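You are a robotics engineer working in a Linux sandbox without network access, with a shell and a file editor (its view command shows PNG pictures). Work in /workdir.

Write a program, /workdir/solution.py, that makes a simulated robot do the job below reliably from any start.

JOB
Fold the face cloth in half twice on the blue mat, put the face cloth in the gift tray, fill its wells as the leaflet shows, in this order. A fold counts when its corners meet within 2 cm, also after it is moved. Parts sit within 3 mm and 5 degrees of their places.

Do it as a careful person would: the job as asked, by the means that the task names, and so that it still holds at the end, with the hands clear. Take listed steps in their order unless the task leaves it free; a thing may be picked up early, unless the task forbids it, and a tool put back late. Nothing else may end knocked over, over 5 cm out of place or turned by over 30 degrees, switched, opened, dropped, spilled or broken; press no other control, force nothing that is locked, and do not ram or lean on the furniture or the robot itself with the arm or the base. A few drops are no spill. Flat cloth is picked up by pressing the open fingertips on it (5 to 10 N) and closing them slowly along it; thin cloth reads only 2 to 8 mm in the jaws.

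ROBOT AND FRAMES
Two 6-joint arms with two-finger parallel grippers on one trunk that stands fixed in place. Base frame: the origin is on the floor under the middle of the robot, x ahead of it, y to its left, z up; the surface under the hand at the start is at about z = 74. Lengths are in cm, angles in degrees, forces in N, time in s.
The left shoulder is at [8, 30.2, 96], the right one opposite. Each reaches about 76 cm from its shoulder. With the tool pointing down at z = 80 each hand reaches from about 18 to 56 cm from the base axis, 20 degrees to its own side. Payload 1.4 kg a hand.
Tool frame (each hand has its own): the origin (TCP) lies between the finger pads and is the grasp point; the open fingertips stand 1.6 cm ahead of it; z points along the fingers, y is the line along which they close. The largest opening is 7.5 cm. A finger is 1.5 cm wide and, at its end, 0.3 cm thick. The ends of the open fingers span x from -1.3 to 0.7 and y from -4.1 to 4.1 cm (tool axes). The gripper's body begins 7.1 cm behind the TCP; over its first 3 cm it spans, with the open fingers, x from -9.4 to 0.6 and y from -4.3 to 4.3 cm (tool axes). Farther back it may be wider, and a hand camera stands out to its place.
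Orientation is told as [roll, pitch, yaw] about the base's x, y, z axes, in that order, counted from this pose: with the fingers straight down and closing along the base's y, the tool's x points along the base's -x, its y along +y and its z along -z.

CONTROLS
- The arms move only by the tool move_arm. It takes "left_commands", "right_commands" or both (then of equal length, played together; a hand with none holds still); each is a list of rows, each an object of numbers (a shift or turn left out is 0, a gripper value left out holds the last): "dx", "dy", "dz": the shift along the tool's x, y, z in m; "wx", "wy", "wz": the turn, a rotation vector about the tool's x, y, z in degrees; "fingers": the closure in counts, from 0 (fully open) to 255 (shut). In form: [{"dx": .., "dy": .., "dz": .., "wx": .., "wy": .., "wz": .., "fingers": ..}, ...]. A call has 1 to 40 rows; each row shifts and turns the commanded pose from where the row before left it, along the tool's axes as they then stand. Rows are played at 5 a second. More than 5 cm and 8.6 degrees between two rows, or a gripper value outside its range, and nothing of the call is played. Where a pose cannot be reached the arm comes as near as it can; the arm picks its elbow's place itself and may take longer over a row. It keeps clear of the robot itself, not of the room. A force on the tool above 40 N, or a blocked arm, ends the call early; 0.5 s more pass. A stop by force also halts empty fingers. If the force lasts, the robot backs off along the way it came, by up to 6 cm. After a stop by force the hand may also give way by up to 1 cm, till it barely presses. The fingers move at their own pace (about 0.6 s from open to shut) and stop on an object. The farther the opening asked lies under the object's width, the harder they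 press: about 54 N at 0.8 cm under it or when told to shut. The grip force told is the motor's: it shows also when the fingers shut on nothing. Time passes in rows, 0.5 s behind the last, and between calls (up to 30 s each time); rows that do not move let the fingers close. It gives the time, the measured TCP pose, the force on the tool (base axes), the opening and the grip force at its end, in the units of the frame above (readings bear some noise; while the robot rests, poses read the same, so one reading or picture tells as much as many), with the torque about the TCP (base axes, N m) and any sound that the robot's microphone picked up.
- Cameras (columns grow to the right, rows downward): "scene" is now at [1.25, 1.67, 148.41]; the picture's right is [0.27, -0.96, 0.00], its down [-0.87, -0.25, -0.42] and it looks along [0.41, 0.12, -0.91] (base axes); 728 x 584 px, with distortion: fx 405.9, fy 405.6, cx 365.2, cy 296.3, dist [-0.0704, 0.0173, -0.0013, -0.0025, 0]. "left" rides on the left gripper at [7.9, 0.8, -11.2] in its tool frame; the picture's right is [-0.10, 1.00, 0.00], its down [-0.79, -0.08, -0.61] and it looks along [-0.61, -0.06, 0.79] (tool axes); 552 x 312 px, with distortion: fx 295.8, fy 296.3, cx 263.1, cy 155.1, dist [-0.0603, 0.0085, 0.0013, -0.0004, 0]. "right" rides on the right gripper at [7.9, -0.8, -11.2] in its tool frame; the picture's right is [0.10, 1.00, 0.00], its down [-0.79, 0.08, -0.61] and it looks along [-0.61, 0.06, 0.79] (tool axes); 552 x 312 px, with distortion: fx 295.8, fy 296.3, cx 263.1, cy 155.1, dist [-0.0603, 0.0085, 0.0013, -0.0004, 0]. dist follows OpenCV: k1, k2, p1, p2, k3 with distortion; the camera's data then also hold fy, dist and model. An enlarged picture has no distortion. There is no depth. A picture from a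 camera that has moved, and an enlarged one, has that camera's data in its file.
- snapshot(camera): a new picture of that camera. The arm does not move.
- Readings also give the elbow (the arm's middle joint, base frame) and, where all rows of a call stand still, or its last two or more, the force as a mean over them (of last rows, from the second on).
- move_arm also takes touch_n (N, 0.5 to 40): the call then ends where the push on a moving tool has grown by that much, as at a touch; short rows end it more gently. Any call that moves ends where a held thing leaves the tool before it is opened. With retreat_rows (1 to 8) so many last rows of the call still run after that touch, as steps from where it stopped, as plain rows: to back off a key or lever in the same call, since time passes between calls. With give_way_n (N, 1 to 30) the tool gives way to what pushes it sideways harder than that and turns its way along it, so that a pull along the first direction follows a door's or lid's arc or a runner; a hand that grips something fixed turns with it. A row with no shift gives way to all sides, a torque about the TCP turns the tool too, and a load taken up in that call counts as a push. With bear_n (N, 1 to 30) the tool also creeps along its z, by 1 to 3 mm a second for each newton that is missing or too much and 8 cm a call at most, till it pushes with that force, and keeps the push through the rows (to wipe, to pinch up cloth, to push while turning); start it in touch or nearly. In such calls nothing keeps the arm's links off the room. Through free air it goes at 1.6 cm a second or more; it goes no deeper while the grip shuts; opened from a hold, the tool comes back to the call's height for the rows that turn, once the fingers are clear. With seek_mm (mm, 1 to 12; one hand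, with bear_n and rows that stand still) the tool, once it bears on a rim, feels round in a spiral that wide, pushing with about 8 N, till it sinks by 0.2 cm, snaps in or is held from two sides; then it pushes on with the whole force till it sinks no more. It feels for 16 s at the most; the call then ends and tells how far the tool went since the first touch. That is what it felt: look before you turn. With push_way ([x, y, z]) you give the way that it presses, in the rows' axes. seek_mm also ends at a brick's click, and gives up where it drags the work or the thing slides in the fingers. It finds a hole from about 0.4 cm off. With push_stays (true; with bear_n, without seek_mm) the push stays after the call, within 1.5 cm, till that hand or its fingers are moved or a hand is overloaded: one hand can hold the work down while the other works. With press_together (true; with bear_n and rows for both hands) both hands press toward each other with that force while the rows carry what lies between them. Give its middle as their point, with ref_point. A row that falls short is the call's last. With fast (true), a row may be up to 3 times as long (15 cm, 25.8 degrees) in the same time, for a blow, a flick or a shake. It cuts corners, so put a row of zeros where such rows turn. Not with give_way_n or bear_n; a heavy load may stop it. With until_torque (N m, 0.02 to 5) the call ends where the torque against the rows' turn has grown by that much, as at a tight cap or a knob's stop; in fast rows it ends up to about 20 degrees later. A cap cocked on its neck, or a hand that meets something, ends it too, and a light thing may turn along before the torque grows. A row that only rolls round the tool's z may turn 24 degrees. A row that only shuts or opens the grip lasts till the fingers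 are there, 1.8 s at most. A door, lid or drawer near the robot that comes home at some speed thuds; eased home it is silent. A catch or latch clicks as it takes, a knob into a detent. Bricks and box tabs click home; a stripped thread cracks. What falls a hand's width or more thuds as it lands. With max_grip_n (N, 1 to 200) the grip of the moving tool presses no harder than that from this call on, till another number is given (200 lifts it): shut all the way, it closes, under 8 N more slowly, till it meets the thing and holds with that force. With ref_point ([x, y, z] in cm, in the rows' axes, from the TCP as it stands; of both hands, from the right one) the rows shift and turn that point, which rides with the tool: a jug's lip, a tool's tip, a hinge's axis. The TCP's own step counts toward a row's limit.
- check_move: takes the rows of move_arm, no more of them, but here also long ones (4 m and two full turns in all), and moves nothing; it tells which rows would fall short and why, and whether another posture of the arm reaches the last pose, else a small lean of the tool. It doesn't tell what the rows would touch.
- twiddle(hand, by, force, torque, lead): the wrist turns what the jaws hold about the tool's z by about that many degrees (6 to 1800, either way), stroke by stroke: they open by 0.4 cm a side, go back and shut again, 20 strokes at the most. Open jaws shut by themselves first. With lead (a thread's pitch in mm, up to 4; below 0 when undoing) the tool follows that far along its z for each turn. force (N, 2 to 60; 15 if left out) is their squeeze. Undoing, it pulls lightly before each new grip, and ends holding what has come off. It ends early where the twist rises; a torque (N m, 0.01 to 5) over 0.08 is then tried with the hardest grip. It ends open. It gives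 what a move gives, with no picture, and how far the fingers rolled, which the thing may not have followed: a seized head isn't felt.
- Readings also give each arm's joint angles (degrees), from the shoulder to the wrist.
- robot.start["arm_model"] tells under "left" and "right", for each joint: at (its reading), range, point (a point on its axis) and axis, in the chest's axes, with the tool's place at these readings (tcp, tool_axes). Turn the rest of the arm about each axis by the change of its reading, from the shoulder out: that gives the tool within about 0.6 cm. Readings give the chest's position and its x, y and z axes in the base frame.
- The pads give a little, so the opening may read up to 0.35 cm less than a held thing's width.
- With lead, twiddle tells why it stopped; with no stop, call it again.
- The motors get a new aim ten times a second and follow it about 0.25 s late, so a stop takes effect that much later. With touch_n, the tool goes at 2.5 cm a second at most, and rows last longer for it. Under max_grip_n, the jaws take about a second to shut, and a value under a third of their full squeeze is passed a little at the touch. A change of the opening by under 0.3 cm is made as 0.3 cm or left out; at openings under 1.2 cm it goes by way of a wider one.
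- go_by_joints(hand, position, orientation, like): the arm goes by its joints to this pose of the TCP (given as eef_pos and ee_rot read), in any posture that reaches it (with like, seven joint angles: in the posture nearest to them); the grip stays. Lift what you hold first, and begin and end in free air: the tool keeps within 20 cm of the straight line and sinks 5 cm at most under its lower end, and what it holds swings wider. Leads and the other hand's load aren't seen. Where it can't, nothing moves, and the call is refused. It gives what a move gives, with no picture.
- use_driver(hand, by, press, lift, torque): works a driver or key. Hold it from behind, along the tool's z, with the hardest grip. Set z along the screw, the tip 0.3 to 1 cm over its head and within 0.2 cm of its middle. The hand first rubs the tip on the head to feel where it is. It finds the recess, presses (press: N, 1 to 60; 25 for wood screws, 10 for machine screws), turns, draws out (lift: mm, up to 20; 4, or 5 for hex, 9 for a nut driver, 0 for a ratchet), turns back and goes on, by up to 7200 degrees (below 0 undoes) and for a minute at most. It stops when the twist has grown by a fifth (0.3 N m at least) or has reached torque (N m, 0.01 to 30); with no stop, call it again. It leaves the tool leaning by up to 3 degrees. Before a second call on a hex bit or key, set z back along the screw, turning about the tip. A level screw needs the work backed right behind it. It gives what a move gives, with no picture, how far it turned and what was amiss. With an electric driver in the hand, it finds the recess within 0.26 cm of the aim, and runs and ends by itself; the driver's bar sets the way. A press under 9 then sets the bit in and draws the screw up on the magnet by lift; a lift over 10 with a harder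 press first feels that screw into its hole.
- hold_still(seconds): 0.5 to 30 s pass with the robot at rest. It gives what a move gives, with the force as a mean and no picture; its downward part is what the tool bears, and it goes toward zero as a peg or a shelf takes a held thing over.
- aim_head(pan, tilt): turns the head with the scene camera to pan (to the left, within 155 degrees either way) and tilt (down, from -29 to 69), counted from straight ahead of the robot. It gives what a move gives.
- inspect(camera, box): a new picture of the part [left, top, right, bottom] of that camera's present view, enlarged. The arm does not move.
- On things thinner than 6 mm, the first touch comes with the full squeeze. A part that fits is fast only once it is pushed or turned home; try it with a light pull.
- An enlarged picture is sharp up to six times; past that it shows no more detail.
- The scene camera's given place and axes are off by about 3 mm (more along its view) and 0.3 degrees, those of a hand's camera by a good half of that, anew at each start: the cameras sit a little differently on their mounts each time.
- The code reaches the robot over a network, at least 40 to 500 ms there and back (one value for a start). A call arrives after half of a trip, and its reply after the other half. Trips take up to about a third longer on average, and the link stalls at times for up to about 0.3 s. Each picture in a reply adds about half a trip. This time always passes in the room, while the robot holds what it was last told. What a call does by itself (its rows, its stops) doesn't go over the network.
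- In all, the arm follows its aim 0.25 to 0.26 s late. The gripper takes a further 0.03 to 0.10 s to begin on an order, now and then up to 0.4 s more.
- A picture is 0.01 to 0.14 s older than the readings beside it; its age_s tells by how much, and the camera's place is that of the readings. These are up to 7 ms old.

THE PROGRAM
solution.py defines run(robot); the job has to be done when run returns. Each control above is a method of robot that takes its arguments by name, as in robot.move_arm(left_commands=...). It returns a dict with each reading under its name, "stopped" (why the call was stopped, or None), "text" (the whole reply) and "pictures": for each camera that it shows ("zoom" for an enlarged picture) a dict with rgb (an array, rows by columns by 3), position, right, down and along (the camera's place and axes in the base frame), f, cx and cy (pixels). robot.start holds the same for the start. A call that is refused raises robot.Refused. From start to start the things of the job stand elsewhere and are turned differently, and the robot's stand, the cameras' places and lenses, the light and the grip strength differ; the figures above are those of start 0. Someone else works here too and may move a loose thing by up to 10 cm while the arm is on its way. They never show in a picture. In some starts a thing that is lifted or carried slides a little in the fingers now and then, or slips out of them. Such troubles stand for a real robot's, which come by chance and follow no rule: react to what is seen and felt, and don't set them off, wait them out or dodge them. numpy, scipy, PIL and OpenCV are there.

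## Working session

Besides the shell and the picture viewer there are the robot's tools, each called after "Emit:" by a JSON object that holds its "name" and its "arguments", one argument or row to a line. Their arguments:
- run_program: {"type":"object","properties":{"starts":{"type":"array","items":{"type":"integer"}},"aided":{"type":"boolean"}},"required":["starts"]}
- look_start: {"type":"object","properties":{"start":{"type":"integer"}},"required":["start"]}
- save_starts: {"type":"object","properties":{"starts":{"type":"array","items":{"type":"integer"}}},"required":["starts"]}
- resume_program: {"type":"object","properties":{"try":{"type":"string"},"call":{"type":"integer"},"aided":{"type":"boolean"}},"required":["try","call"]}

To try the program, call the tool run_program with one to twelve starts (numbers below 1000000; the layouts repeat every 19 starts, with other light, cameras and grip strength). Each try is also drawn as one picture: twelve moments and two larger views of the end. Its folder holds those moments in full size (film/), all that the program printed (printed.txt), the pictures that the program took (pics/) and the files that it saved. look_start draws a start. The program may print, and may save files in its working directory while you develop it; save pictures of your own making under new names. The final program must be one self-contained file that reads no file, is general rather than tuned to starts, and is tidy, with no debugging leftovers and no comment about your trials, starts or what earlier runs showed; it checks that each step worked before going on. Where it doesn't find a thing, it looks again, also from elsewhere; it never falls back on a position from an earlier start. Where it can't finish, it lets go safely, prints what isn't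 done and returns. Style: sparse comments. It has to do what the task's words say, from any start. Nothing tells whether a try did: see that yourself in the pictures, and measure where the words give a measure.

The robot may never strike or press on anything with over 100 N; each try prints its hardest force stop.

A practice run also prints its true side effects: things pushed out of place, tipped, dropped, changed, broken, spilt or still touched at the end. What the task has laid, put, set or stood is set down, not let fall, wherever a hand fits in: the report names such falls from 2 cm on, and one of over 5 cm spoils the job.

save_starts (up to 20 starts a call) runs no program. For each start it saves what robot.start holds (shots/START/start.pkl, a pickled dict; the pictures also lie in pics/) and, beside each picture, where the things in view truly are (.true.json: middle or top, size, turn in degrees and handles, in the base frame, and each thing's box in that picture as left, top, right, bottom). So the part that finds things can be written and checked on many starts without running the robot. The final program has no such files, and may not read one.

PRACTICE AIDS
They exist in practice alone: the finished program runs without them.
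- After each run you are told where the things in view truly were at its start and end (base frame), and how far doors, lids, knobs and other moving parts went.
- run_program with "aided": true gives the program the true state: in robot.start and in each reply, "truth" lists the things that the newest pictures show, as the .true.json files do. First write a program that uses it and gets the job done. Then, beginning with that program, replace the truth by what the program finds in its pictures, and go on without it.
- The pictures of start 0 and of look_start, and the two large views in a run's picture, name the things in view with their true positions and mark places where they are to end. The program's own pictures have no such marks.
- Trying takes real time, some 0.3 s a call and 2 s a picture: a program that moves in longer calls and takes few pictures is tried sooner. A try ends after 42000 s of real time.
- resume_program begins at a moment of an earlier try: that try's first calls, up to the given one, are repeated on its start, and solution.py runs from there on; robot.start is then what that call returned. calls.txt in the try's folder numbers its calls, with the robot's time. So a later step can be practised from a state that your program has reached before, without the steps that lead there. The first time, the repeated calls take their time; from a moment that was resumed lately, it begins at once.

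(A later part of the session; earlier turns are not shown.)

```bash
cd /workdir && python3 tools/t68.py data/r029_* data/r030_* data/r031_* 2>&1 | cut -c1-220
```

```text
r029_88 grip a3.5 u1.3 3-0 before [-0.9  1.4] o0.49 held 3 [-4.1  0.9  0.1] 0 [-1.8 -1.9  0.6] hand u-1.6 D 3.6 u0 -1.4 u3 0.8 a0 0.9 a3 0.3 top 78.5
r029_89 grip a1.1 u1.6 3-0 before [-2.  1.] o0.42 held 3 [-2.  -2.  -0.3] 0 [-0.7 -0.4 -1. ] hand u-2.9 D 2.9 u0 -1.2 u3 1.1 a0 0.7 a3 0.6 top 79.2
r029_90 grip a3.7 u1.0 3-0 before [-0.8  1.4] o0.62 held 3 [-3.9  2.   0.3] 0 [-2.8 -1.5 -0.9] hand u-2.6 D 2.5 u0 0.1 u3 1.2 a0 0.4 a3 0.2 top 77.3
r029_91 grip a3.7 u1.2 3-0 before [-0.6  1.4] o0.60 held 3 [-4.  1.  1.] 0 [-2.8 -2.8 -0.6] hand u-2.2 D 2.3 u0 -0.0 u3 1.0 a0 -0.2 a3 -0.1 top 76.8
r029_97 grip a3.8 u1.4 3-0 before [-0.6  1.3] o0.67 held 3 [-4.1  1.   0.8] 0 [-3.  -2.7 -0.1] hand u-1.8 D 2.0 u0 0.2 u3 1.2 a0 0.1 a3 -0.2 top 77.2
r029_99 grip a3.1 u1.0 3-0 before [-1.2  1.5] o0.58 held 3 [-4.1  1.3 -0.6] 0 [-2.2 -0.2  0.6] hand u-2.8 D 2.5 u0 -1.5 u3 -0.5 a0 -1.0 a3 -0.4 top 77.1
030_114 grip a4.2 u1.0 3-0 before [-0.8  1. ] o1.01 held 3 [-4.6  0.8  0.7] 0 [-3.7 -0.1 -0.2] hand u-2.9 D 2.9 u0 -2.0 u3 -0.2 a0 -0.3 a3 -0.2 top 77.9
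030_115 grip a3.0 u1.3 3-0 before [-0.9  1.1] o0.66 held 3 [-3.2  1.4  0.6] 0 [-2.8 -1.6 -1.1] hand u-2.6 D 2.6 u0 -0.4 u3 1.1 a0 -0.0 a3 0.2 top 77.2
030_117 grip a1.8 u0.8 3-0 before [-1.2  1.3] o0.45 held 3 [-1.8  1.2  0.7] 0 [-1.  -0.3 -0.4] hand u-2.7 D 3.0 u0 0.2 u3 2.0 a0 1.4 a3 1.8 top 79.5
030_120 grip a2.9 u1.4 3-0 before [-0.5  0.8] o0.68 held 3 [-3.3  1.4  0.7] 0 [-2.2 -2.4  0.1] hand u-2.7 D 2.0 u0 -0.3 u3 0.8 a0 -0.2 a3 -0.3 top 77.1
030_121 grip a2.7 u0.8 3-0 before [-0.5  0.6] o0.67 held 3 [-2.7 -1.1  0.7] 0 [-2.3 -1.6 -1. ] hand u-2.0 D 2.1 u0 0.3 u3 1.7 a0 -0.1 a3 0.2 top 76.9
030_122 grip a3.7 u1.2 3-0 before [-0.4  0.8] o0.66 held 3 [-3.6 -1.4  0.2] 0 [-3.8 -1.7 -1.3] hand u2.0 D 2.5 u0 4.4 u3 6.0 a0 -0.2 a3 0.0 top 77.3
031_133 grip a4.6 u0.6 3-0 before [0.1 0.2] o0.43 held 3 [-2.8 -1.3  1.5] 0 [-2.3 -2.1  0.6] hand u-1.8 D 2.6 u0 -0.4 u3 2.0 a0 -0.4 a3 0.2 top 78.1
031_135 grip a4.2 u0.8 3-0 before [-0.3  0.7] o0.73 held 3 [-4.4  2.   0.8] 0 [-3.6 -2.  -0.4] hand u-3.4 D 1.3 u0 -0.3 u3 0.4 a0 -0.2 a3 -0.3 top 77.1
031_140 grip a4.2 u0.8 3-0 before [-0.2  0.5] o0.95 held 3 [-3.9  1.1  0.6] 0 [-3.8  0.6 -0.6] hand u-1.7 D 2.8 u0 -0.4 u3 1.9 a0 -0.1 a3 0.6 top 78.2
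031_143 grip a3.4 u1.8 3-0 before [-0.2  0.6] o0.96 held 3 [-3.1 -1.9  0.8] 0 [-2.8 -3.3 -0.9] hand u-2.1 D 1.9 u0 0.2 u3 1.5 a0 -0.0 a3 -0.1 top 77.4
031_146 grip a3.8 u0.9 3-0 before [-0.4  0.1] o0.68 held 3 [-3.6 -0.9  0.4] 0 [-3.1 -2.  -0.7] hand u-3.7 D 1.6 u0 -0.8 u3 0.7 a0 0.1 a3 0.3 top 77.1
031_147 grip a4.1 u1.3 3-0 before [-0.3  0.5] o0.66 held 3 [-3.4  1.7  0.9] 0 [-2.7 -2.6 -0.2] hand u-2.7 D 2.1 u0 -0.2 u3 1.3 a0 0.5 a3 0.6 top 77.5
```

```bash
cd /workdir && for r in data/r031_*; do echo $r; awk '/== fold_once/{f=1} /== fold_twice/{f=0} f' $r/log.txt | sed 's#/ *[0-9]* # #; s/\[\[.*\]\] o/o/' | awk '/> pinch/{g=1;n=0} g{print; n++} n>7{g=0}' | cut -c1-120; done; ls exp; cat exp/e12.py | head -60
```

```text
data/r031_133
 177 > pinch
 180    1r  l[30.5 33.8 77.2] e[2 2 1] Fz2 o4.89 o0.51 t76.0
 181    1r  l[30.3 33.6 77.1] e[ 0  0 -1] Fz1 o4.89 o0.51 t76.0
 183    7r bear_n  l[30.2 33.6 76.6] e[0 0 0] Fz1 o4.89 o0.51 t76.0
 185    7r bear_n  l[30.2 33.6 75.4] e[0 0 0] Fz10 o4.87 o0.51 t76.0
 188    10r max_grip_n bear_n  l[30.1 31.6 75.6] e[0 0 0] Fz12 o0.67 o0.48 t77.2
 190    1r  l[30.2 31.3 76.7] e[ 1 -3 -4] Fz-3 o0.45 o0.49 t78.0
 191    4r  l[30.5 27.1 79.8] e[ 2 -4 -1] Fz-1 o0.45 o0.44 t81.0
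data/r031_135
 253 > pinch
 256    1r  l[33.8 43.2 77.3] e[-1  2  2] Fz1 o4.93 o0.52 t75.8
 257    1r  l[33.8 43.1 77.1] e[0 0 0] Fz1 o4.93 o0.52 t75.8
 259    7r bear_n  l[33.7 43.1 76.4] e[0 0 0] Fz2 o4.93 o0.52 t75.8
 261    7r bear_n  l[33.6 43.1 75.5] e[0 0 0] Fz12 o4.93 o0.52 t75.8
 269    10r max_grip_n bear_n  l[33.8 40.9 75.7] e[0 0 0] Fz11 o0.87 o0.49 t77.7
 270    1r  l[33.8 40.8 76.6] e[ 0 -1 -6] Fz-2 o0.73 o0.49 t78.2
 271    4r  l[34.2 36.7 79.4] e[ 1 -3 -5] Fz-2 o0.73 o0.43 t81.1
data/r031_140
 155 > pinch
 158    1r  l[31.6 26.3 77.3] e[2 1 2] Fz2 o4.93 o0.51 t75.8
 158    1r  l[31.3 26.3 77.1] e[-1  1 -1] Fz-0 o4.93 o0.51 t75.8
 159    1r  l[31.4 26.3 77.1] e[ 0  0 -1] Fz-1 o4.93 o0.51 t75.8
 161    7r bear_n  l[31.5 26.2 76.6] e[0 0 0] Fz1 o4.93 o0.51 t75.8
 163    7r bear_n  l[31.5 26.2 75.4] e[0 0 0] Fz11 o4.93 o0.51 t75.8
 166    10r max_grip_n bear_n  l[31.5 24.1 75.6] e[0 0 0] Fz10 o1.01 o0.47 t77.8
 167    1r  l[31.5 23.9 76.8] e[ 0 -2 -4] Fz-0 o0.95 o0.48 t77.9
data/r031_143
 153 > pinch
 155    1r  l[36.9 41.6 77.1] e[2 1 0] Fz1 o4.88 o0.52 t75.7
 156    1r  l[36.7 41.5 76.9] e[-1  0 -2] Fz-2 o4.88 o0.52 t75.7
 157    1r  l[36.7 41.6 77.1] e[-1  0  0] Fz-2 o4.88 o0.52 t75.7
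 159    7r bear_n  l[36.8 41.6 76.7] e[0 0 0] Fz1 o4.88 o0.52 t75.7
 161    7r bear_n  l[36.8 41.6 75.7] e[0 0 0] Fz14 o4.88 o0.52 t75.7
 164    10r max_grip_n bear_n  l[36.7 39.7 75.9] e[0 0 0] Fz13 o1.00 o0.49 t76.3
 164    1r  l[36.6 39.4 77. ] e[-1 -3 -4] Fz-1 o0.96 o0.48 t77.1
data/r031_146
 225 > pinch
 229    1r  l[37.1 22.2 76.9] e[ 1  2 -2] Fz2 o4.89 o0.51 t75.7
 230    1r  l[37.  22.  76.9] e[-1  1 -2] Fz-1 o4.89 o0.51 t75.7
 231    1r  l[37.1 22.  77. ] e[0 1 0] Fz-0 o4.89 o0.51 t75.7
 232    1r  l[37.  21.9 77. ] e[ 0  0 -1] Fz-1 o4.89 o0.51 t75.7
 234    7r bear_n  l[37.1 21.8 76.6] e[0 0 0] Fz2 o4.89 o0.51 t75.7
 236    7r bear_n  l[37.2 21.8 75.5] e[0 0 0] Fz13 o4.88 o0.51 t75.8
 239    10r max_grip_n bear_n  l[37.1 19.7 75.7] e[0 0 0] Fz13 o0.85 o0.48 t77.1
data/r031_147
 166 > pinch
 168    1r  l[29.7 26.4 77. ] e[-1 -2 -1] Fz2 o4.86 o0.50 t75.8
 169    1r  l[29.9 26.6 77.1] e[ 1  0 -1] Fz-0 o4.86 o0.50 t75.8
 171    7r bear_n  l[29.8 26.6 76.6] e[0 0 0] Fz1 o4.86 o0.50 t75.8
 173    7r bear_n  l[29.8 26.6 75.7] e[0 0 0] Fz11 o4.86 o0.50 t75.8
 176    10r max_grip_n bear_n  l[29.7 24.4 75.9] e[0 0 0] Fz11 o0.81 o0.48 t78.1
 176    1r  l[29.8 24.3 77.2] e[ 1 -2 -2] Fz-2 o0.68 o0.47 t79.0
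 178    4r  l[29.9 20.1 79.6] e[-1 -1 -3] Fz-2 o0.68 o0.41 t81.4
_r.py
common.py
e1.py
e10.py
e11.py
e12.py
e13.py
e2.py
e3.py
e4.py
e5.py
e6.py
e7.py
e8.py
e9.py
full.py
glog.py
log.py
r1.py
r2.py
r3.py
survey.py

def corners(f, tag):
    f.worker.snap()
    log('##', tag, cloth(), rel(f.ahead))


def transfer(self, soft, far):
    w = self.worker
    self.STACK_FROM_END = far
    pinch = Pinch(6.0, 10, 5, 2.0, 10) if soft else Folder.STACK
    edge, inward, middle = self.near_edge(self.quad(4, CLOTH_SIDE / 2))
    up, down = self.STACK_UP, self.STACK_DOWN
    hold = max((Hold(*how, edge, inward) for how in self.ways), key=lambda h: min(h.ease(self.room, self.STACK.stages + up[-1:] + down[:2] + self.STACK_DROP)[0], 1.2) - abs(h.lean) / 60)
    ease = hold.ease(self.room, self.STACK.stages + up[-1:] + down[:2])[0]
    log('## transfer', soft, far, hold.hand.name, hold.flip, hold.lean, ease)
    if ease < 0.3:
        return
    self.hover(hold, pinch)
    self.pinch(hold, pinch)
    self.carry([hold], up)
    over = hold.moved(edge - way(inward)[:2] * 0.6, inward)
    self.carry([over], down)
    self.unpinch(over)
    corners(self, 'after %s %s' % (soft, far))


def _run(robot):
    n = layout(robot)
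    w = Worker(robot)
    f = Folder(w)
    w.get_ready()
    f.done = 0
    steps = f.fold_once, f.fold_twice
    for tries in range(5):
        try:
            if f.done < 2:
                w.survey()
                steps[f.done]()
                f.done += 1
        except Mishap as m:
            log('## mishap', m)
            f.back_off()
    for k in (n % 4, (n % 4) ^ 1 if n % 8 < 4 else (n % 4) ^ 2):
        try:
            transfer(f, k % 2, (7.0, 4.2)[k // 2])
        except Mishap as m:
            log('## mishap', m)
            f.back_off()
    f.quad(4, CLOTH_SIDE / 2)
```

```bash
cd /workdir && cat exp/e13.py | head -90; for r in data/r030_*; do echo $r; grep "##\|== " $r/log.txt | grep -v ready | sed 's#/ *[0-9]* # #; s/\[\[.*\]\] o/o/' | cut -c1-170; done
```

```text
Folder.SKEW = 0.95


def corners_now(f):
    return np.array(STATE['truth']['face cloth']['own_corners'], float)


def frame_off(w):
    return at(w.tray.pose[:2] - np.array(STATE['truth']['gift tray']['centre'][:2]), 0)


def nudge(f, point, shift, height, floor=MAT_Z, tag=''):
    w = f.worker
    run = np.linalg.norm(shift[:2])
    holds = [Hold(hand, 1, lean, point, yaw, floor) for hand in w.hands for lean in (0, 15, 30) for yaw in f.ahead + 90 * np.arange(4)]
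    hold = max(holds, key=lambda h: min(h.ease(f.room, [(0, height, 0, 0), (0, height + 4, 0, 0)])[0], 1.2) - abs(h.lean) / 60
               - np.linalg.norm(to_rotvec(h.hand.R.T @ h.pose((0, 0, 0))[1])) / 400 + 0.5 * (not w.parked(h.hand)))
    hand = hold.hand
    for other in w.hands:
        if other is not hand and not w.parked(other):
            w.park(other)
    p, R = hold.pose((0, height, 0, 0))
    before = corners_now(f)
    if hand.width:
        w.jaws([hand], 0)
    if dist(hand.p, p) > 18 or np.linalg.norm(to_rotvec(hand.R.T @ R)) > 30:
        w.travel(hand, p + UP * 4.5, R)
    else:
        w.go(hand, p + UP * 4.5, R)
    w.settle([hand], 0.2, 1)
    w.go(hand, p, R, step=1.5)
    w.settle([hand], 0.15, 1)
    down, start, fz = corners_now(f), hand.p.copy(), STATE['reply'][hand.name + '_force'][2]
    w.go(hand, p + shift, step=0.5)
    w.settle([hand], 0.15, 1)
    dragged, moved = corners_now(f), hand.p - start
    hand.resync()
    w.go(hand, hand.p + UP * 4.5, step=1.5)
    M = np.array([way(f.ahead), way(f.ahead + 90)])[:, :2]
    show = lambda d: ' '.join('%d(%4.1f %4.1f)' % (i, *(M @ d[i, :2])) for i in (1, 2, 3, 0))
    log('NUDGE', tag, 'h%.1f F%.0f' % (start[2] - 1.6 - floor, fz), 'v(%4.1f %4.1f)' % tuple(M @ moved[:2]), show(corners_now(f) - before), '| held', show(dragged - down), '|', rel(f.ahead))


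def _run(robot):
    w = Worker(robot)
    f = Folder(w)
    n = layout(robot)
    k = {0: 0, 1: 1, 3: 2, 6: 0, 7: 1, 8: 2}.get(n, 1)
    w.get_ready()
    persist(f.step, f.back_off, lambda: f.done == 1, 3)
    w.survey()
    f.quad(2, CLOTH_SIDE)
    A, L, off = way(f.ahead), way(f.ahead + 90), frame_off(w)
    goal = {-1: A * (0.6 * f.side) - L * f.side * 1.1, 1: A * (-0.6 * f.side) - L * f.side * 1.1}
    for i in range(4):
        c = corners_now(f)
        errs = {-1: goal[-1] - at(c[2] - c[1], 0), 1: goal[1] - at(c[3] - c[0], 0)}
        end = max(errs, key=lambda e: np.linalg.norm(errs[e]))
        if np.linalg.norm(errs[end]) < 0.25:
            break
        nudge(f, c[2 if end < 0 else 3] + off + 3 * A - end * 3 * L, errs[end] + 0.15 * unit(errs[end]), (0.3, 0.5, 0.7)[k], tag='one%+d' % end)
    w.park()
    persist(f.step, f.back_off, lambda: f.done == 2, 3)
    w.survey()
    q = f.quad(4, CLOTH_SIDE / 2)
    A, O, height = way(f.ahead), -f.side * way(f.ahead + 90), (0.9, 1.4, 1.9)[k]
    base = at(q[0 if f.side > 0 else 3], MAT_Z)
    P = {'near': base + 3.5 * A - 4 * O, 'far': base + 10 * A - 4 * O, 'mid': base + 6.5 * A - 7 * O}
    for name, v in (('near', O), ('near', -O), ('near', A), ('near', -A), ('far', O), ('far', -O), ('mid', -O), ('mid', O), ('mid', -A), ('mid', A)):
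        nudge(f, P[name] - 0.5 * v, 1.2 * v, height, tag=name)
    w.park()
    persist(f.step, f.back_off, lambda: f.done == 3, 3)
    A, O = way(f.ahead), -f.side * way(f.ahead + 90)
    for i in range(3):
        c = corners_now(f)
        top, low = (0, 1) if f.side > 0 else (1, 0)
        err = at(c[low] - c[top], 0) + 0.6 * A
        if np.linalg.norm(err) > 0.3:
            nudge(f, c[top] + off + 3.5 * A - 3.5 * O, err + 0.15 * unit(err), height, MAT_Z + Tray.FLOOR, 'tray')
    w.park()


def unpinch(self, hold):
    w, openings = self.worker, np.linspace(1.2, 6.6, 7)
    self.ahead = hold.inward
    self.carry([hold], self.STACK_DROP[:2])
    w.settle([hold.hand], 0.2, 1)
    self.carry([hold], [self.UNPINCH.stage(1.2, 1.1)])
    self.slide(hold, [self.UNPINCH.stage(a, 1.1) for a in openings], openings)
data/r030_114
 145 == fold_once o0.53 t75.8 1 2-1(0.9 -0.9) 3-0(-0.9 -1.0) max 1.3
 232 == fold_twice o0.27 t77.9 1 1-0(-0.3 -1.9) 2-1(0.6 -1.0) 3-0(-0.6 -1.8) 3-2(-0.9 1.1) max 2.9
    persist(f.step, f.back_off, lambda: f.done == 3, 3)
 362 == end tin [43.1 42.6 75.4] t0 y86.0 fizzer [44.4 63.6 76.5] t0 y33.0 bottle [40.7 49.9 78.7] t0 y-36.0 brush [48.8 44.1 76.2] t8 y-83.0 soap [51.5 64.  77.2] t0 y-8
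data/r030_115
 172 == fold_once o0.52 t75.9 1 2-1(0.8 -0.7) 3-0(-0.9 -1.3) max 1.6
 263 == fold_twice o0.26 t77.2 1 1-0(-1.1 -0.6) 2-1(0.2 -0.8) 3-0(-0.7 -1.5) 3-2(0.1 -0.2) max 1.7
 390 == to_tray o0.25 t77.4 1 1-0(-0.6 -0.9) 2-1(0.4 -0.4) 3-0(-0.1 -1.4) 3-2(0.1 -0.1) max 1.4
 418 == end tin [29.3 50.2 76.3] t0 y160.0 fizzer [21.6 63.4 76.5] t0 y139.0 bottle [30.8 39.8 77.8] t0 y46.0 brush [42.6 43.8 76.4] t10 y56.0 soap [44.6 64.3 77.2] t0 y1
data/r030_117
 149 == fold_once o0.51 t75.8 1 2-1(0.7 -1.3) 3-0(-1.3 -1.2) max 1.8
 242 == fold_twice o0.26 t79.5 1 1-0(-2.1 0.4) 2-1(0.4 -1.2) 3-0(-0.8 -1.8) 3-2(0.9 -1.0) max 2.6
 394 == to_tray o0.26 t77.6 1 1-0(-1.0 -0.2) 2-1(0.0 -0.9) 3-0(-0.6 -1.6) 3-2(0.3 -0.4) max 1.7
 426 == end tin [24.8 39.6 76. ] t21 y166.0 fizzer [33.1 61.  76.1] t20 y176.0 bottle [28.8 32.2 77.8] t0 y-138.0 brush [37.7 32.6 75.7] t0 y-44.0 soap [45.6 55.7 77.2] t
data/r030_120
 142 == fold_once o0.50 t75.9 1 2-1(0.6 -0.8) 3-0(-0.7 -0.8) max 1.1
 231 == fold_twice o0.26 t77.1 1 1-0(-0.3 -0.3) 2-1(0.2 -0.9) 3-0(-0.6 -1.1) 3-2(-0.5 0.1) max 1.3
 375 == to_tray o0.27 t77.5 1 1-0(0.4 -0.5) 2-1(0.5 -0.7) 3-0(-0.2 -1.3) 3-2(-1.0 0.0) max 1.5
 407 == end tin [43.2 27.7 75.4] t0 y-120.0 fizzer [25.2 49.8 76.5] t0 y-57.0 bottle [32.7 29.2 77.8] t0 y142.0 brush [43.1 45.7 76.6] t0 y8.0 soap [39.6 54.  77.2] t0 y-
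data/r030_121
 142 == fold_once o0.52 t75.9 1 2-1(0.5 -0.6) 3-0(-0.7 -0.7) max 1.0
 238 == fold_twice o0.27 t76.9 1 1-0(-0.1 -0.5) 2-1(0.1 -0.8) 3-0(-0.3 -1.4) 3-2(-0.2 -0.1) max 1.4
 377 == to_tray o0.25 t77.5 1 1-0(0.5 -1.1) 2-1(0.3 -0.4) 3-0(-0.2 -1.1) 3-2(-1.0 0.4) max 1.7
 404 == end tin [39.7 32.8 75.4] t0 y-127.0 fizzer [46.6 59.9 76.1] t21 y124.0 bottle [37.  46.6 78.7] t0 y50.0 brush [29.2 39.3 76.4] t10 y116.0 soap [38.8 58.1 77.2] t0
data/r030_122
 155 == fold_once o0.51 t76.1 1 2-1(0.7 0.1) 3-0(-0.5 -0.8) max 0.9
 249 == fold_twice o0.27 t77.3 1 1-0(-0.4 -0.2) 2-1(0.0 0.1) 3-0(-0.3 -1.6) 3-2(0.1 -1.5) max 1.6
 402 == to_tray o0.26 t77.6 1 1-0(-0.2 -0.3) 2-1(0.3 0.2) 3-0(0.2 -1.4) 3-2(0.1 -1.3) max 1.4
 431 == end tin [32.7 27.6 75.4] t0 y137.0 fizzer [20.2 55.8 76.2] t32 y-132.0 bottle [42.5 29.4 77.8] t0 y71.0 brush [24.9 33.7 76.3] t9 y-118.0 soap [43.4 55.9 77. ] t1
```

```bash
cd /workdir && cat tools/t71.py; python3 tools/t71.py data/r031_* 2>&1 | cut -c1-200 | head -90
```

```text
"""corners in the fold's own axes after each call of the second fold"""
import sys,re,pickle,numpy as np
for r in sys.argv[1:]:
    L=open('/workdir/'+r+'/log.txt').read().split('\n')
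    st={}
    with open('/workdir/'+r+'/state.pkl','rb') as f:
        while True:
            try: st.update(pickle.load(f))
            except EOFError: break
    _,ahead,side=list(st.values())[0]
    i=[k for k,l in enumerate(L) if '== fold_twice' in l][0];j=[k for k,l in enumerate(L) if '== to_tray' in l][0]
    a=np.radians(ahead);M=np.array([[np.cos(a),np.sin(a)],[side*np.sin(a),-side*np.cos(a)]])
    C=lambda l:np.array(eval(re.search(r'\[\[.*\]\]',l)[0]))
    c0=C([l for l in L if '== fold_once' in l][0]);u=c0[:,:2]@M.T;order=np.lexsort((c0[:,2],u[:,1]<u[:,1].mean()));order=order[[0,1,3,2]];o=C(L[i])[order[0],:2]
    print('#',r,'side',side,order)
    for l in L[i:j+1]:
        m=re.search(r' (\d+r) .*?([lr])\[([-\d. ]+)\] e(\[.*?\]) Fz(\S+) o(\S+)',l)
        if 'shortfall' in l and '<' in l or 'sighted' in l: print('     ',l[10:60])
        if '[[' in l and m and 'quad' not in l:
            c=C(l)[order];p=np.array(m[3].split(),float)
            print(m[1].rjust(3),m[2],'(%.1f %.1f %.1f)'%(*(M@(p[:2]-o)),p[2]-74),'o'+m[6],*('%d(%.1f %.1f %.1f)'%(k,*(M@(q[:2]-(o if k==1 else c[0,:2]))),q[2]-74) for k,q in zip((1,2,3,0),c)),re.search(r't(\d+\.\d)',l)[0])
# data/r031_133 side 1 [1 2 3 0]
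 1r r (1.2 50.7 24.2) o7.50 1(0.0 0.0 0.7) 2(0.5 -0.3 1.2) 3(1.5 2.0 1.7) 0(0.8 -0.4 2.8) t78.1
20r r (2.7 -2.4 6.4) o7.50 1(0.0 0.0 0.7) 2(0.5 -0.3 1.2) 3(1.5 2.0 1.7) 0(0.8 -0.4 2.8) t78.1
          sighted right 0.19 [25.1  9.5 74. ] -2 lean 0
 1r r (2.5 -2.4 3.9) o7.50 1(0.0 0.0 0.7) 2(0.5 -0.3 1.2) 3(1.5 2.0 1.7) 0(0.8 -0.4 2.8) t78.1
 1r r (2.7 -2.4 3.5) o7.50 1(0.0 0.0 0.7) 2(0.5 -0.3 1.2) 3(1.5 2.0 1.6) 0(0.9 -0.4 2.8) t78.2
 1r r (2.6 -2.4 3.5) o7.50 1(0.0 0.0 0.7) 2(0.5 -0.3 1.2) 3(1.5 2.0 1.6) 0(0.9 -0.4 2.8) t78.2
 7r r (2.7 -2.4 2.8) o7.50 1(0.1 -0.0 0.8) 2(0.4 -0.3 1.2) 3(1.5 2.0 1.3) 0(0.9 -0.3 2.9) t78.0
 7r r (2.7 -2.4 2.6) o7.49 1(0.1 -0.0 0.8) 2(0.4 -0.3 1.2) 3(1.5 2.0 1.4) 0(0.9 -0.3 2.9) t78.0
10r r (5.8 -2.2 3.2) o1.16 1(5.3 -0.1 2.3) 2(-0.0 -0.2 2.8) 3(-0.5 1.8 5.2) 0(-0.5 -0.6 6.0) t80.0
 1r r (5.8 -2.3 3.8) o1.13 1(5.3 -0.2 2.7) 2(-0.0 -0.2 3.2) 3(-0.5 1.8 5.6) 0(-0.5 -0.6 6.4) t80.4
11r r (11.3 -2.1 15.5) o1.12 1(10.7 -0.4 14.2) 2(-0.1 -0.2 14.7) 3(-1.2 1.8 17.0) 0(-1.4 -0.6 17.8) t91.8
 1r r (11.4 -2.4 16.9) o1.12 1(11.1 -0.4 15.6) 2(-0.2 -0.3 16.0) 3(-1.3 1.7 18.3) 0(-1.5 -0.7 19.1) t93.1
15r r (18.8 19.2 16.8) o1.11 1(18.2 21.1 15.7) 2(-0.1 -0.2 16.2) 3(-0.9 1.9 18.5) 0(-1.5 -0.5 19.3) t93.3
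10r r (13.9 19.5 6.6) o1.11 1(13.5 21.6 5.6) 2(-0.2 -0.2 6.1) 3(-1.0 1.9 8.4) 0(-1.6 -0.5 9.2) t83.2
 4r r (13.0 19.6 4.5) o1.11 1(12.5 21.5 3.7) 2(-0.0 -0.2 4.2) 3(0.3 1.8 6.8) 0(-0.0 -0.6 7.6) t81.6
 1r r (12.2 19.7 4.2) o1.11 1(11.9 21.6 3.4) 2(-0.0 -0.2 3.9) 3(0.4 1.8 6.5) 0(0.1 -0.6 7.3) t81.3
 1r r (12.1 19.8 3.7) o1.11 1(11.7 21.7 3.1) 2(-0.0 -0.2 3.5) 3(0.4 1.8 6.1) 0(0.2 -0.6 6.9) t80.9
 8r r (9.0 20.2 3.4) o7.22 1(7.4 22.2 0.8) 2(0.4 -0.3 1.4) 3(1.0 1.9 1.5) 0(-0.1 -0.4 2.5) t78.1
 4r r (8.4 20.4 9.1) o7.20 1(7.0 22.0 0.8) 2(0.3 -0.3 1.3) 3(0.8 1.9 1.5) 0(-0.6 -0.8 2.3) t78.1
18r r (1.2 50.6 23.9) o7.20 1(7.0 22.0 0.8) 2(0.3 -0.3 1.3) 3(0.8 1.9 1.5) 0(-0.6 -0.8 2.3) t78.1
# data/r031_135 side 1 [1 2 3 0]
 1r l (-37.2 -45.0 25.4) o7.50 1(0.0 0.0 0.3) 2(0.3 0.8 0.9) 3(0.2 0.5 1.7) 0(0.6 -0.2 2.9) t77.1
22r l (2.4 -3.6 6.6) o7.50 1(0.0 0.0 0.3) 2(0.3 0.8 0.9) 3(0.2 0.5 1.7) 0(0.6 -0.2 2.9) t77.1
          sighted left 0.38 [30.7 20.2 74. ] 3 lean 0
 1r l (2.0 -3.6 3.9) o7.50 1(0.0 0.0 0.3) 2(0.3 0.8 0.9) 3(0.2 0.5 1.7) 0(0.6 -0.2 2.9) t77.1
 1r l (2.1 -3.9 3.6) o7.50 1(0.0 0.0 0.3) 2(0.3 0.8 0.9) 3(0.2 0.5 1.7) 0(0.6 -0.2 2.9) t77.1
 1r l (2.3 -4.0 3.6) o7.50 1(0.0 0.0 0.3) 2(0.3 0.8 0.9) 3(0.2 0.5 1.7) 0(0.6 -0.2 2.9) t77.1
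 1r l (2.3 -3.9 3.6) o7.50 1(0.0 0.0 0.3) 2(0.3 0.8 0.9) 3(0.2 0.5 1.7) 0(0.6 -0.2 2.9) t77.1
 7r l (2.3 -3.9 2.8) o7.50 1(0.0 0.0 0.3) 2(0.3 0.8 0.9) 3(0.2 0.5 1.7) 0(0.6 -0.2 2.9) t77.1
 7r l (2.3 -3.8 2.1) o7.50 1(-0.0 0.1 0.4) 2(0.3 0.8 0.9) 3(0.3 0.5 1.7) 0(0.8 -0.3 3.1) t77.1
10r l (5.8 -3.4 2.0) o1.29 1(4.1 -1.0 0.3) 2(-0.3 1.7 1.8) 3(-0.5 1.1 2.8) 0(-0.1 1.0 4.7) t78.7
 1r l (5.6 -3.7 3.1) o1.26 1(3.8 -1.3 1.3) 2(-0.2 1.7 2.8) 3(-0.5 1.1 3.8) 0(0.0 1.0 5.7) t79.7
12r l (10.5 -4.0 15.8) o1.23 1(9.1 -1.7 13.4) 2(-0.5 1.8 14.8) 3(-0.9 1.4 15.8) 0(-0.6 1.4 18.0) t92.4
 1r l (11.1 -4.0 16.6) o1.23 1(9.8 -1.7 14.2) 2(-0.5 1.7 15.7) 3(-1.0 1.3 16.7) 0(-0.8 1.3 18.8) t93.3
30r l (-10.6 12.1 16.6) o1.15 1(-9.6 10.5 14.0) 2(0.2 -1.5 15.3) 3(0.7 -1.1 16.6) 0(0.4 -0.7 18.4) t92.9
10r l (-5.2 11.8 6.7) o1.15 1(-4.3 10.3 4.1) 2(0.3 -1.5 5.4) 3(0.9 -1.1 6.8) 0(0.5 -0.7 8.5) t83.0
 4r l (-3.6 11.8 4.1) o1.12 1(-1.8 10.2 1.6) 2(-0.0 -1.3 3.1) 3(-0.1 -1.1 4.9) 0(-1.2 -0.7 6.4) t80.4
 1r l (-3.7 11.9 4.0) o1.12 1(-1.9 10.2 1.6) 2(-0.0 -1.3 3.1) 3(-0.1 -1.0 4.9) 0(-1.2 -0.7 6.4) t80.4
 1r l (-3.6 11.7 3.6) o1.12 1(-1.7 10.1 1.4) 2(0.1 -1.2 2.9) 3(-0.2 -1.0 4.7) 0(-1.3 -0.7 6.2) t80.2
 8r l (-0.5 11.6 3.6) o7.17 1(1.0 8.5 0.8) 2(-0.2 -0.8 1.3) 3(0.2 -0.3 1.9) 0(-0.0 0.1 2.5) t77.5
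 4r l (-0.5 11.7 9.1) o7.17 1(1.1 8.5 0.8) 2(-0.3 -0.8 1.3) 3(0.1 -0.4 1.9) 0(0.1 0.2 2.5) t77.6
36r l (-37.1 -45.3 25.7) o7.17 1(1.1 8.5 0.8) 2(-0.3 -0.8 1.3) 3(0.1 -0.4 1.9) 0(0.1 0.2 2.5) t77.6
# data/r031_140 side 1 [1 2 3 0]
 1r r (-2.1 43.5 23.8) o7.51 1(0.0 0.0 0.4) 2(0.7 0.6 0.9) 3(0.9 1.9 1.9) 0(0.4 -0.4 2.2) t78.2
18r r (2.2 -1.9 6.4) o7.51 1(0.0 0.0 0.4) 2(0.7 0.6 0.9) 3(0.9 1.9 1.9) 0(0.4 -0.4 2.2) t78.2
          sighted right 0.13 [27.3  1.9 74. ] -0 lean 0
 1r r (2.2 -2.1 3.8) o7.51 1(0.0 0.0 0.4) 2(0.7 0.6 0.9) 3(0.9 1.9 1.9) 0(0.4 -0.4 2.2) t78.2
 1r r (2.1 -2.0 3.6) o7.51 1(0.0 0.0 0.4) 2(0.7 0.6 0.9) 3(0.9 1.9 1.9) 0(0.4 -0.4 2.2) t78.1
 7r r (2.2 -2.0 2.8) o7.51 1(0.0 0.0 0.4) 2(0.7 0.6 0.9) 3(0.9 1.9 1.8) 0(0.4 -0.3 2.2) t77.9
 7r r (2.2 -1.9 2.6) o7.49 1(0.0 0.0 0.4) 2(0.7 0.6 0.9) 3(1.0 1.9 1.7) 0(0.5 -0.3 2.2) t77.9
10r r (5.6 -1.5 2.8) o1.26 1(5.6 -0.0 1.5) 2(-0.2 0.8 2.4) 3(-0.8 1.8 3.7) 0(-0.3 -0.1 3.3) t78.5
 1r r (5.6 -1.5 3.6) o1.24 1(5.6 -0.0 2.1) 2(-0.2 0.8 2.9) 3(-0.9 1.8 4.3) 0(-0.4 -0.1 3.9) t79.0
11r r (10.7 -1.7 15.3) o1.22 1(10.8 -0.4 13.6) 2(-0.3 0.9 14.4) 3(-1.2 1.9 15.6) 0(-0.7 -0.0 15.3) t90.8
 1r r (10.9 -2.0 16.8) o1.22 1(11.3 -0.6 15.1) 2(-0.3 0.9 15.8) 3(-1.2 1.9 17.0) 0(-0.8 -0.0 16.8) t92.2
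15r r (7.7 19.7 16.7) o1.22 1(8.0 21.0 15.4) 2(-0.4 0.8 16.1) 3(-1.2 1.8 17.3) 0(-0.8 -0.1 17.1) t92.5
10r r (2.5 19.5 6.5) o1.22 1(2.8 21.0 5.2) 2(-0.3 0.8 5.9) 3(-1.2 1.9 7.1) 0(-0.7 -0.0 6.9) t82.3
 4r r (1.5 19.5 4.2) o1.19 1(1.6 20.8 3.2) 2(-0.1 0.9 3.9) 3(-0.8 1.9 5.2) 0(-0.1 -0.0 5.1) t80.2
 1r r (0.7 19.8 4.0) o1.19 1(0.9 21.1 3.0) 2(-0.1 0.9 3.7) 3(-0.7 1.8 5.0) 0(0.0 -0.1 4.9) t80.0
 1r r (0.7 19.9 3.5) o1.19 1(0.8 21.2 2.5) 2(-0.0 0.9 3.2) 3(-0.7 1.8 4.5) 0(0.0 -0.1 4.4) t79.6
 8r r (-2.1 19.9 3.4) o7.22 1(-3.5 21.9 0.8) 2(0.7 0.6 1.2) 3(0.8 1.9 1.9) 0(0.9 0.1 2.7) t78.2
 4r r (-2.7 20.0 9.1) o7.20 1(-3.9 21.8 0.8) 2(0.7 0.6 1.2) 3(0.7 1.8 1.9) 0(-0.1 -0.7 2.2) t78.1
18r r (-2.3 43.3 24.0) o7.20 1(-3.9 21.8 0.8) 2(0.7 0.6 1.2) 3(0.7 1.8 1.9) 0(-0.1 -0.7 2.2) t78.1
# data/r031_143 side 1 [1 2 3 0]
 1r l (-41.3 -39.8 25.1) o7.51 1(0.0 0.0 0.4) 2(1.1 0.8 0.9) 3(2.4 1.8 2.0) 0(2.6 0.5 2.7) t77.4
33r l (2.7 -2.1 6.1) o7.51 1(0.0 0.0 0.4) 2(1.1 0.8 0.9) 3(2.4 1.8 2.0) 0(2.6 0.5 2.7) t77.4
          sighted left 0.29 [29.9 18.7 74. ] -9 lean 0
 1r l (2.4 -2.3 3.7) o7.51 1(0.0 0.0 0.4) 2(1.1 0.8 0.9) 3(2.4 1.8 2.0) 0(2.6 0.5 2.7) t77.4
 1r l (2.4 -1.9 3.6) o7.51 1(0.0 0.0 0.4) 2(1.1 0.8 0.9) 3(2.4 1.8 2.0) 0(2.6 0.5 2.7) t77.4
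 7r l (2.4 -1.8 2.8) o7.51 1(0.0 0.0 0.4) 2(1.1 0.8 1.0) 3(2.4 1.7 2.1) 0(2.7 0.5 2.7) t77.4
 7r l (2.4 -2.0 2.2) o7.47 1(0.0 0.0 0.4) 2(1.2 0.8 1.0) 3(2.5 1.7 2.2) 0(2.9 0.5 2.9) t77.4
10r l (6.1 -1.6 2.3) o1.18 1(6.0 -0.2 0.6) 2(-0.1 1.2 2.6) 3(-0.1 2.0 4.2) 0(0.5 1.0 4.5) t79.4
 1r l (5.7 -1.7 3.5) o1.15 1(5.5 -0.4 1.6) 2(-0.0 1.2 3.6) 3(0.0 2.0 5.2) 0(0.6 1.0 5.5) t80.2
11r l (10.4 -1.3 15.5) o1.11 1(10.3 0.2 13.6) 2(-0.4 1.1 15.6) 3(-0.7 1.9 17.2) 0(-0.2 0.8 17.6) t92.1
 1r l (11.1 -1.3 16.7) o1.11 1(11.1 0.1 14.7) 2(-0.5 1.1 16.7) 3(-0.8 1.9 18.3) 0(-0.4 0.8 18.7) t93.3
15r l (17.0 22.4 17.3) o1.11 1(17.0 23.5 15.1) 2(-0.7 1.1 17.1) 3(-1.2 1.8 18.7) 0(-0.6 0.8 19.1) t93.6
10r l (12.1 21.0 6.7) o1.11 1(12.2 22.0 4.4) 2(-0.7 1.2 6.4) 3(-1.2 1.9 8.0) 0(-0.7 0.9 8.4) t82.9
 4r l (11.2 21.0 4.7) o1.07 1(10.7 22.1 2.8) 2(-0.1 1.2 4.7) 3(0.2 2.2 6.3) 0(0.7 1.2 6.6) t81.3
 1r l (10.1 20.6 4.1) o1.07 1(9.6 21.6 2.1) 2(-0.0 1.3 4.0) 3(0.3 2.3 5.6) 0(0.9 1.2 5.9) t80.6
 1r l (10.1 20.5 3.6) o1.07 1(9.5 21.6 1.7) 2(0.1 1.3 3.7) 3(0.4 2.2 5.3) 0(0.9 1.2 5.6) t80.3
 8r l (7.0 19.7 3.5) o7.22 1(5.5 21.5 0.8) 2(0.1 0.5 1.4) 3(1.4 1.6 2.6) 0(1.7 0.4 3.2) t78.0
 4r l (6.5 19.6 8.9) o7.22 1(5.1 21.4 0.8) 2(0.1 0.2 1.3) 3(1.4 1.4 2.6) 0(1.4 -0.0 2.9) t78.0
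42r l (-41.5 -39.8 25.3) o7.22 1(5.1 21.4 0.8) 2(0.1 0.2 1.3) 3(1.4 1.4 2.6) 0(1.4 -0.0 2.9) t78.0
# data/r031_146 side 1 [1 2 3 0]
 1r r (-3.6 39.5 24.2) o7.50 1(0.0 0.0 0.4) 2(0.3 -0.0 1.0) 3(1.1 0.7 1.9) 0(1.4 -0.8 2.5) t77.1
24r r (2.6 -3.7 6.2) o7.50 1(0.0 0.0 0.4) 2(0.3 -0.0 1.0) 3(1.1 0.7 1.9) 0(1.4 -0.8 2.5) t77.1
          sighted right 0.17 [31.6 -0.5 74. ] -4 lean 0
 1r r (2.5 -4.0 3.6) o7.50 1(0.0 0.0 0.4) 2(0.3 -0.0 1.0) 3(1.1 0.7 1.9) 0(1.4 -0.8 2.5) t77.1
 1r r (2.3 -3.6 3.4) o7.50 1(0.0 0.0 0.4) 2(0.3 -0.0 1.0) 3(1.1 0.7 1.9) 0(1.3 -0.7 2.3) t77.0
 1r r (2.5 -3.9 3.7) o7.50 1(0.0 0.0 0.4) 2(0.3 -0.0 1.0) 3(1.1 0.7 1.9) 0(1.4 -0.8 2.5) t77.1
```

```bash
cd /workdir && for r in data/r030_*; do echo $r; grep "NUDGE tray\|== to_tray" $r/log.txt | sed 's#/ *[0-9]* # #; s/\[\[.*\]\] o/o/' | cut -c1-260; done; sed -n 90,130p exp/e13.py; grep -n "class Tray" -A42 src/d_wood.py
```

```text
data/r030_114
data/r030_115
 390 == to_tray o0.25 t77.4 1 1-0(-0.6 -0.9) 2-1(0.4 -0.4) 3-0(-0.1 -1.4) 3-2(0.1 -0.1) max 1.4
 401 NUDGE tray h1.4 F8 v( 0.1 -1.1) 1( 0.3 -1.2) 2( 0.3 -1.2) 3( 0.4 -1.3) 0( 0.2 -1.2) | held 1( 0.2 -1.0) 2( 0.3 -1.0) 3( 0.3 -1.0) 0( 0.2 -1.0) | 1-0(-0.5 -0.9) 2-1(0.4 -0.4) 3-0(0.1 -1.5) 3-2(0.2 -0.2) max 1.5
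 408 NUDGE tray h1.4 F4 v(-0.0 -0.8) 1(-0.0 -0.7) 2( 0.1 -0.7) 3( 0.1 -0.7) 0(-0.0 -0.7) | held 1(-0.0 -0.4) 2(-0.0 -0.4) 3(-0.0 -0.5) 0(-0.1 -0.5) | 1-0(-0.5 -0.9) 2-1(0.5 -0.4) 3-0(0.2 -1.5) 3-2(0.2 -0.2) max 1.5
 415 NUDGE tray h1.4 F5 v( 0.2 -0.8) 1( 0.2 -0.5) 2(-0.0 -0.2) 3( 0.1 -0.0) 0( 0.3 -0.7) | held 1( 0.2 -0.4) 2( 0.1 -0.2) 3( 0.1 -0.1) 0( 0.2 -0.5) | 1-0(-0.6 -0.7) 2-1(0.3 -0.1) 3-0(-0.0 -0.8) 3-2(0.3 -0.0) max 0.9
data/r030_117
 394 == to_tray o0.26 t77.6 1 1-0(-1.0 -0.2) 2-1(0.0 -0.9) 3-0(-0.6 -1.6) 3-2(0.3 -0.4) max 1.7
 408 NUDGE tray h1.9 F1 v(-0.6 -0.3) 1(-0.3 -0.1) 2(-0.3 -0.1) 3(-0.3 -0.1) 0(-0.4 -0.1) | held 1(-0.4 -0.1) 2(-0.4 -0.1) 3(-0.3 -0.1) 0(-0.5 -0.2) | 1-0(-0.9 -0.2) 2-1(0.0 -0.9) 3-0(-0.5 -1.6) 3-2(0.3 -0.4) max 1.7
 415 NUDGE tray h1.9 F2 v(-0.3 -0.2) 1( 0.0  0.0) 2( 0.0  0.0) 3( 0.0  0.0) 0( 0.0  0.0) | held 1(-0.1 -0.0) 2(-0.1 -0.0) 3(-0.1 -0.0) 0(-0.1 -0.0) | 1-0(-0.9 -0.2) 2-1(0.0 -0.9) 3-0(-0.5 -1.6) 3-2(0.3 -0.4) max 1.7
 423 NUDGE tray h1.8 F1 v(-0.3 -0.3) 1(-0.3 -0.2) 2(-0.2 -0.1) 3(-0.3 -0.2) 0(-0.1 -0.2) | held 1(-0.3 -0.2) 2(-0.2 -0.3) 3(-0.3 -0.2) 0(-0.2 -0.3) | 1-0(-1.0 -0.2) 2-1(0.1 -0.9) 3-0(-0.6 -1.5) 3-2(0.2 -0.5) max 1.6
data/r030_120
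 375 == to_tray o0.27 t77.5 1 1-0(0.4 -0.5) 2-1(0.5 -0.7) 3-0(-0.2 -1.3) 3-2(-1.0 0.0) max 1.5
 388 NUDGE tray h0.9 F16 v( 1.0 -0.4) 1( 1.7 -0.7) 2( 1.7 -0.7) 3( 1.8 -0.8) 0( 1.6 -0.8) | held 1( 0.7 -0.1) 2( 0.8 -0.1) 3( 0.7 -0.2) 0( 0.8 -0.1) | 1-0(0.5 -0.4) 2-1(0.5 -0.7) 3-0(0.0 -1.2) 3-2(-0.9 -0.1) max 1.5
 396 NUDGE tray h1.0 F10 v( 0.6 -0.3) 1( 1.0 -0.3) 2( 1.1 -0.3) 3( 1.0 -0.3) 0( 1.1 -0.3) | held 1( 0.3 -0.0) 2( 0.3 -0.0) 3( 0.3  0.1) 0( 0.3 -0.0) | 1-0(0.4 -0.4) 2-1(0.5 -0.7) 3-0(-0.1 -1.2) 3-2(-1.0 -0.1) max 1.5
 404 NUDGE tray h0.9 F14 v( 0.3 -0.3) 1( 0.4 -0.0) 2( 0.4 -0.0) 3( 0.4 -0.1) 0( 0.4 -0.1) | held 1( 0.1  0.0) 2( 0.0  0.0) 3( 0.1  0.0) 0( 0.1 -0.1) | 1-0(0.4 -0.3) 2-1(0.5 -0.7) 3-0(-0.1 -1.2) 3-2(-1.0 -0.2) max 1.4
data/r030_121
 377 == to_tray o0.25 t77.5 1 1-0(0.5 -1.1) 2-1(0.3 -0.4) 3-0(-0.2 -1.1) 3-2(-1.0 0.4) max 1.7
 389 NUDGE tray h1.3 F1 v( 1.3 -1.1) 1( 1.5 -1.2) 2( 1.6 -1.3) 3( 1.7 -1.4) 0( 1.4 -1.3) | held 1( 1.5 -1.2) 2( 1.6 -1.2) 3( 1.7 -1.3) 0( 1.4 -1.2) | 1-0(0.6 -1.0) 2-1(0.4 -0.5) 3-0(0.1 -1.2) 3-2(-0.9 0.3) max 1.8
 396 NUDGE tray h1.4 F1 v( 1.1 -1.1) 1( 1.1 -1.0) 2( 1.0 -0.6) 3( 1.2 -0.9) 0( 1.2 -1.2) | held 1( 1.1 -1.0) 2( 1.0 -0.6) 3( 1.2 -0.9) 0( 1.3 -1.3) | 1-0(0.5 -0.8) 2-1(0.3 -0.1) 3-0(0.1 -0.9) 3-2(-0.7 0.0) max 1.2
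 401 NUDGE tray h1.3 F2 v( 1.1 -0.8) 1( 0.6 -0.1) 2( 0.8  0.1) 3( 1.0 -0.4) 0( 1.0 -0.6) | held 1( 0.7 -0.1) 2( 0.8  0.1) 3( 1.1 -0.2) 0( 1.1 -0.5) | 1-0(0.1 -0.3) 2-1(0.5 0.1) 3-0(0.1 -0.7) 3-2(-0.5 -0.5) max 0.7
data/r030_122
 402 == to_tray o0.26 t77.6 1 1-0(-0.2 -0.3) 2-1(0.3 0.2) 3-0(0.2 -1.4) 3-2(0.1 -1.3) max 1.4
 414 NUDGE tray h1.9 F1 v( 0.5 -0.4) 1( 0.3 -0.3) 2( 0.4 -0.4) 3( 0.4 -0.4) 0( 0.3 -0.4) | held 1( 0.4 -0.3) 2( 0.4 -0.4) 3( 0.5 -0.4) 0( 0.4 -0.3) | 1-0(-0.2 -0.2) 2-1(0.4 0.1) 3-0(0.3 -1.4) 3-2(0.1 -1.3) max 1.4
 422 NUDGE tray h1.8 F2 v( 0.5 -0.2) 1( 0.6 -0.3) 2( 0.6 -0.2) 3( 0.6 -0.3) 0( 0.5 -0.3) | held 1( 0.6 -0.3) 2( 0.6 -0.2) 3( 0.6 -0.3) 0( 0.6 -0.3) | 1-0(-0.1 -0.2) 2-1(0.4 0.2) 3-0(0.4 -1.4) 3-2(0.1 -1.4) max 1.5
 428 NUDGE tray h1.9 F2 v( 0.4 -0.2) 1( 0.3 -0.2) 2( 0.3 -0.2) 3( 0.4 -0.1) 0( 0.3 -0.2) | held 1( 0.3 -0.2) 2( 0.4 -0.2) 3( 0.4 -0.2) 0( 0.3 -0.2) | 1-0(-0.1 -0.2) 2-1(0.4 0.2) 3-0(0.5 -1.3) 3-2(0.2 -1.3) max 1.4
    self.slide(hold, [self.UNPINCH.stage(a, 1.1) for a in openings], openings)
    log('OPENED', rel(self.ahead))
    hold.hand.resync()
    w.go(hold.hand, hold.hand.p + way(hold.inward) * 1.0, step=0.5)
    log('DRAGGED', rel(self.ahead))
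    self.carry([hold.moved(hold.edge + way(hold.inward), hold.inward, hold.edge[2])], self.STACK_DROP[-1:])
    w.park(hold.hand)


Folder.unpinch = unpinch
_to_tray = Folder.to_tray


def to_tray(self):
    log('BEFORE', rel(self.ahead))
    _to_tray(self)


Folder.to_tray = to_tray
73:class Tray(Wooden):
74-    """x points from the cloth's compartment to the wells."""
75-    OUTLINE, HEIGHT, GAP, BLUE = rectangle((16.5, 10.0)), 2.8, 0.8, 1.0
76-    FLOOR, FOAM = 0.52, 1.68
77-    COMPARTMENT = np.array([-6.5, 0.0, FLOOR])
78-    INLAY = rectangle((6.25, 9.5), (9.75, 0))
79-    WELLS = {'tin': circle(2.45, (12.72, 0.2)), 'fizzer': circle(2.05, (12.72, -6.11)),
80-             'bottle': circle(1.75, (12.72, 6.22)), 'brush': rectangle((1.45, 3.75), (6.6, -4.6)),
81-             'soap': rectangle((1.35, 3.35), (6.6, 4.8))}
82-
83-    def well(self, name):
84-        return self.world(at(self.WELLS[name].mean(0), self.FLOOR))
85-
86-    def solids(self):
87-        walls = [rectangle((16.5, 0.3), (0, 9.7 * s)) for s in (-1, 1)] + [rectangle((0.3, 10), (u, 0)) for u in (-16.2, 3.2, 16.2)]
88-        parts = [at(wall, self.HEIGHT) for wall in walls] + [at(self.INLAY, self.FOAM), at(self.OUTLINE, self.FLOOR)]
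89-        return [self.world(part) for part in parts]
90-
91-    def edges(self, eye):
92-        def depth_in(hole, points, z):
93-            """How far inside the hole the sight lines to these points cross that level."""
94-            return -outside_by(hole, eye[:2] + (points[:, :2] - eye[:2]) * (z - eye[2]) / (points[:, 2:] - eye[2]))
95-
96-        def add(p, n, tone, seen):
97-            found.append((p[seen], at(n, 0)[seen], np.tile(tone, (seen.sum(), 1))))
98-        found = [super().edges(eye)]
99-        p, n, _ = found[0]
100-        add(at(p, 0), n, WOOD, dot(eye - p, n) > 0.2 * eye[2])
101-        p, n = along(self.INLAY)
102-        brim = at(p, self.HEIGHT)
103-        depth = depth_in(self.INLAY, brim, self.FOAM)
104-        add(brim, -n, WOOD, depth > 0.03)
105-        add(brim, -n, LIGHT, depth < -0.12)
106-        for well in self.WELLS.values():
107-            p, n = along(well, 0.35)
108-            floor, rim = at(p, self.FLOOR), at(p, self.FOAM)
109-            clear, depth = depth_in(self.INLAY, rim, self.HEIGHT) > 0.15, depth_in(well, rim, self.FLOOR)
110-            add(floor, n, WOOD, (depth_in(well, floor, self.FOAM) > 0.03) & (depth_in(self.INLAY, floor, self.HEIGHT) > 0.15))
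111-            add(rim, n, WOOD, clear & (depth > 0.03))
112-            add(rim, -n, LIGHT, clear & (depth < -0.2))
113-        return [np.vstack(part) for part in zip(*found)]
114-
115-
```

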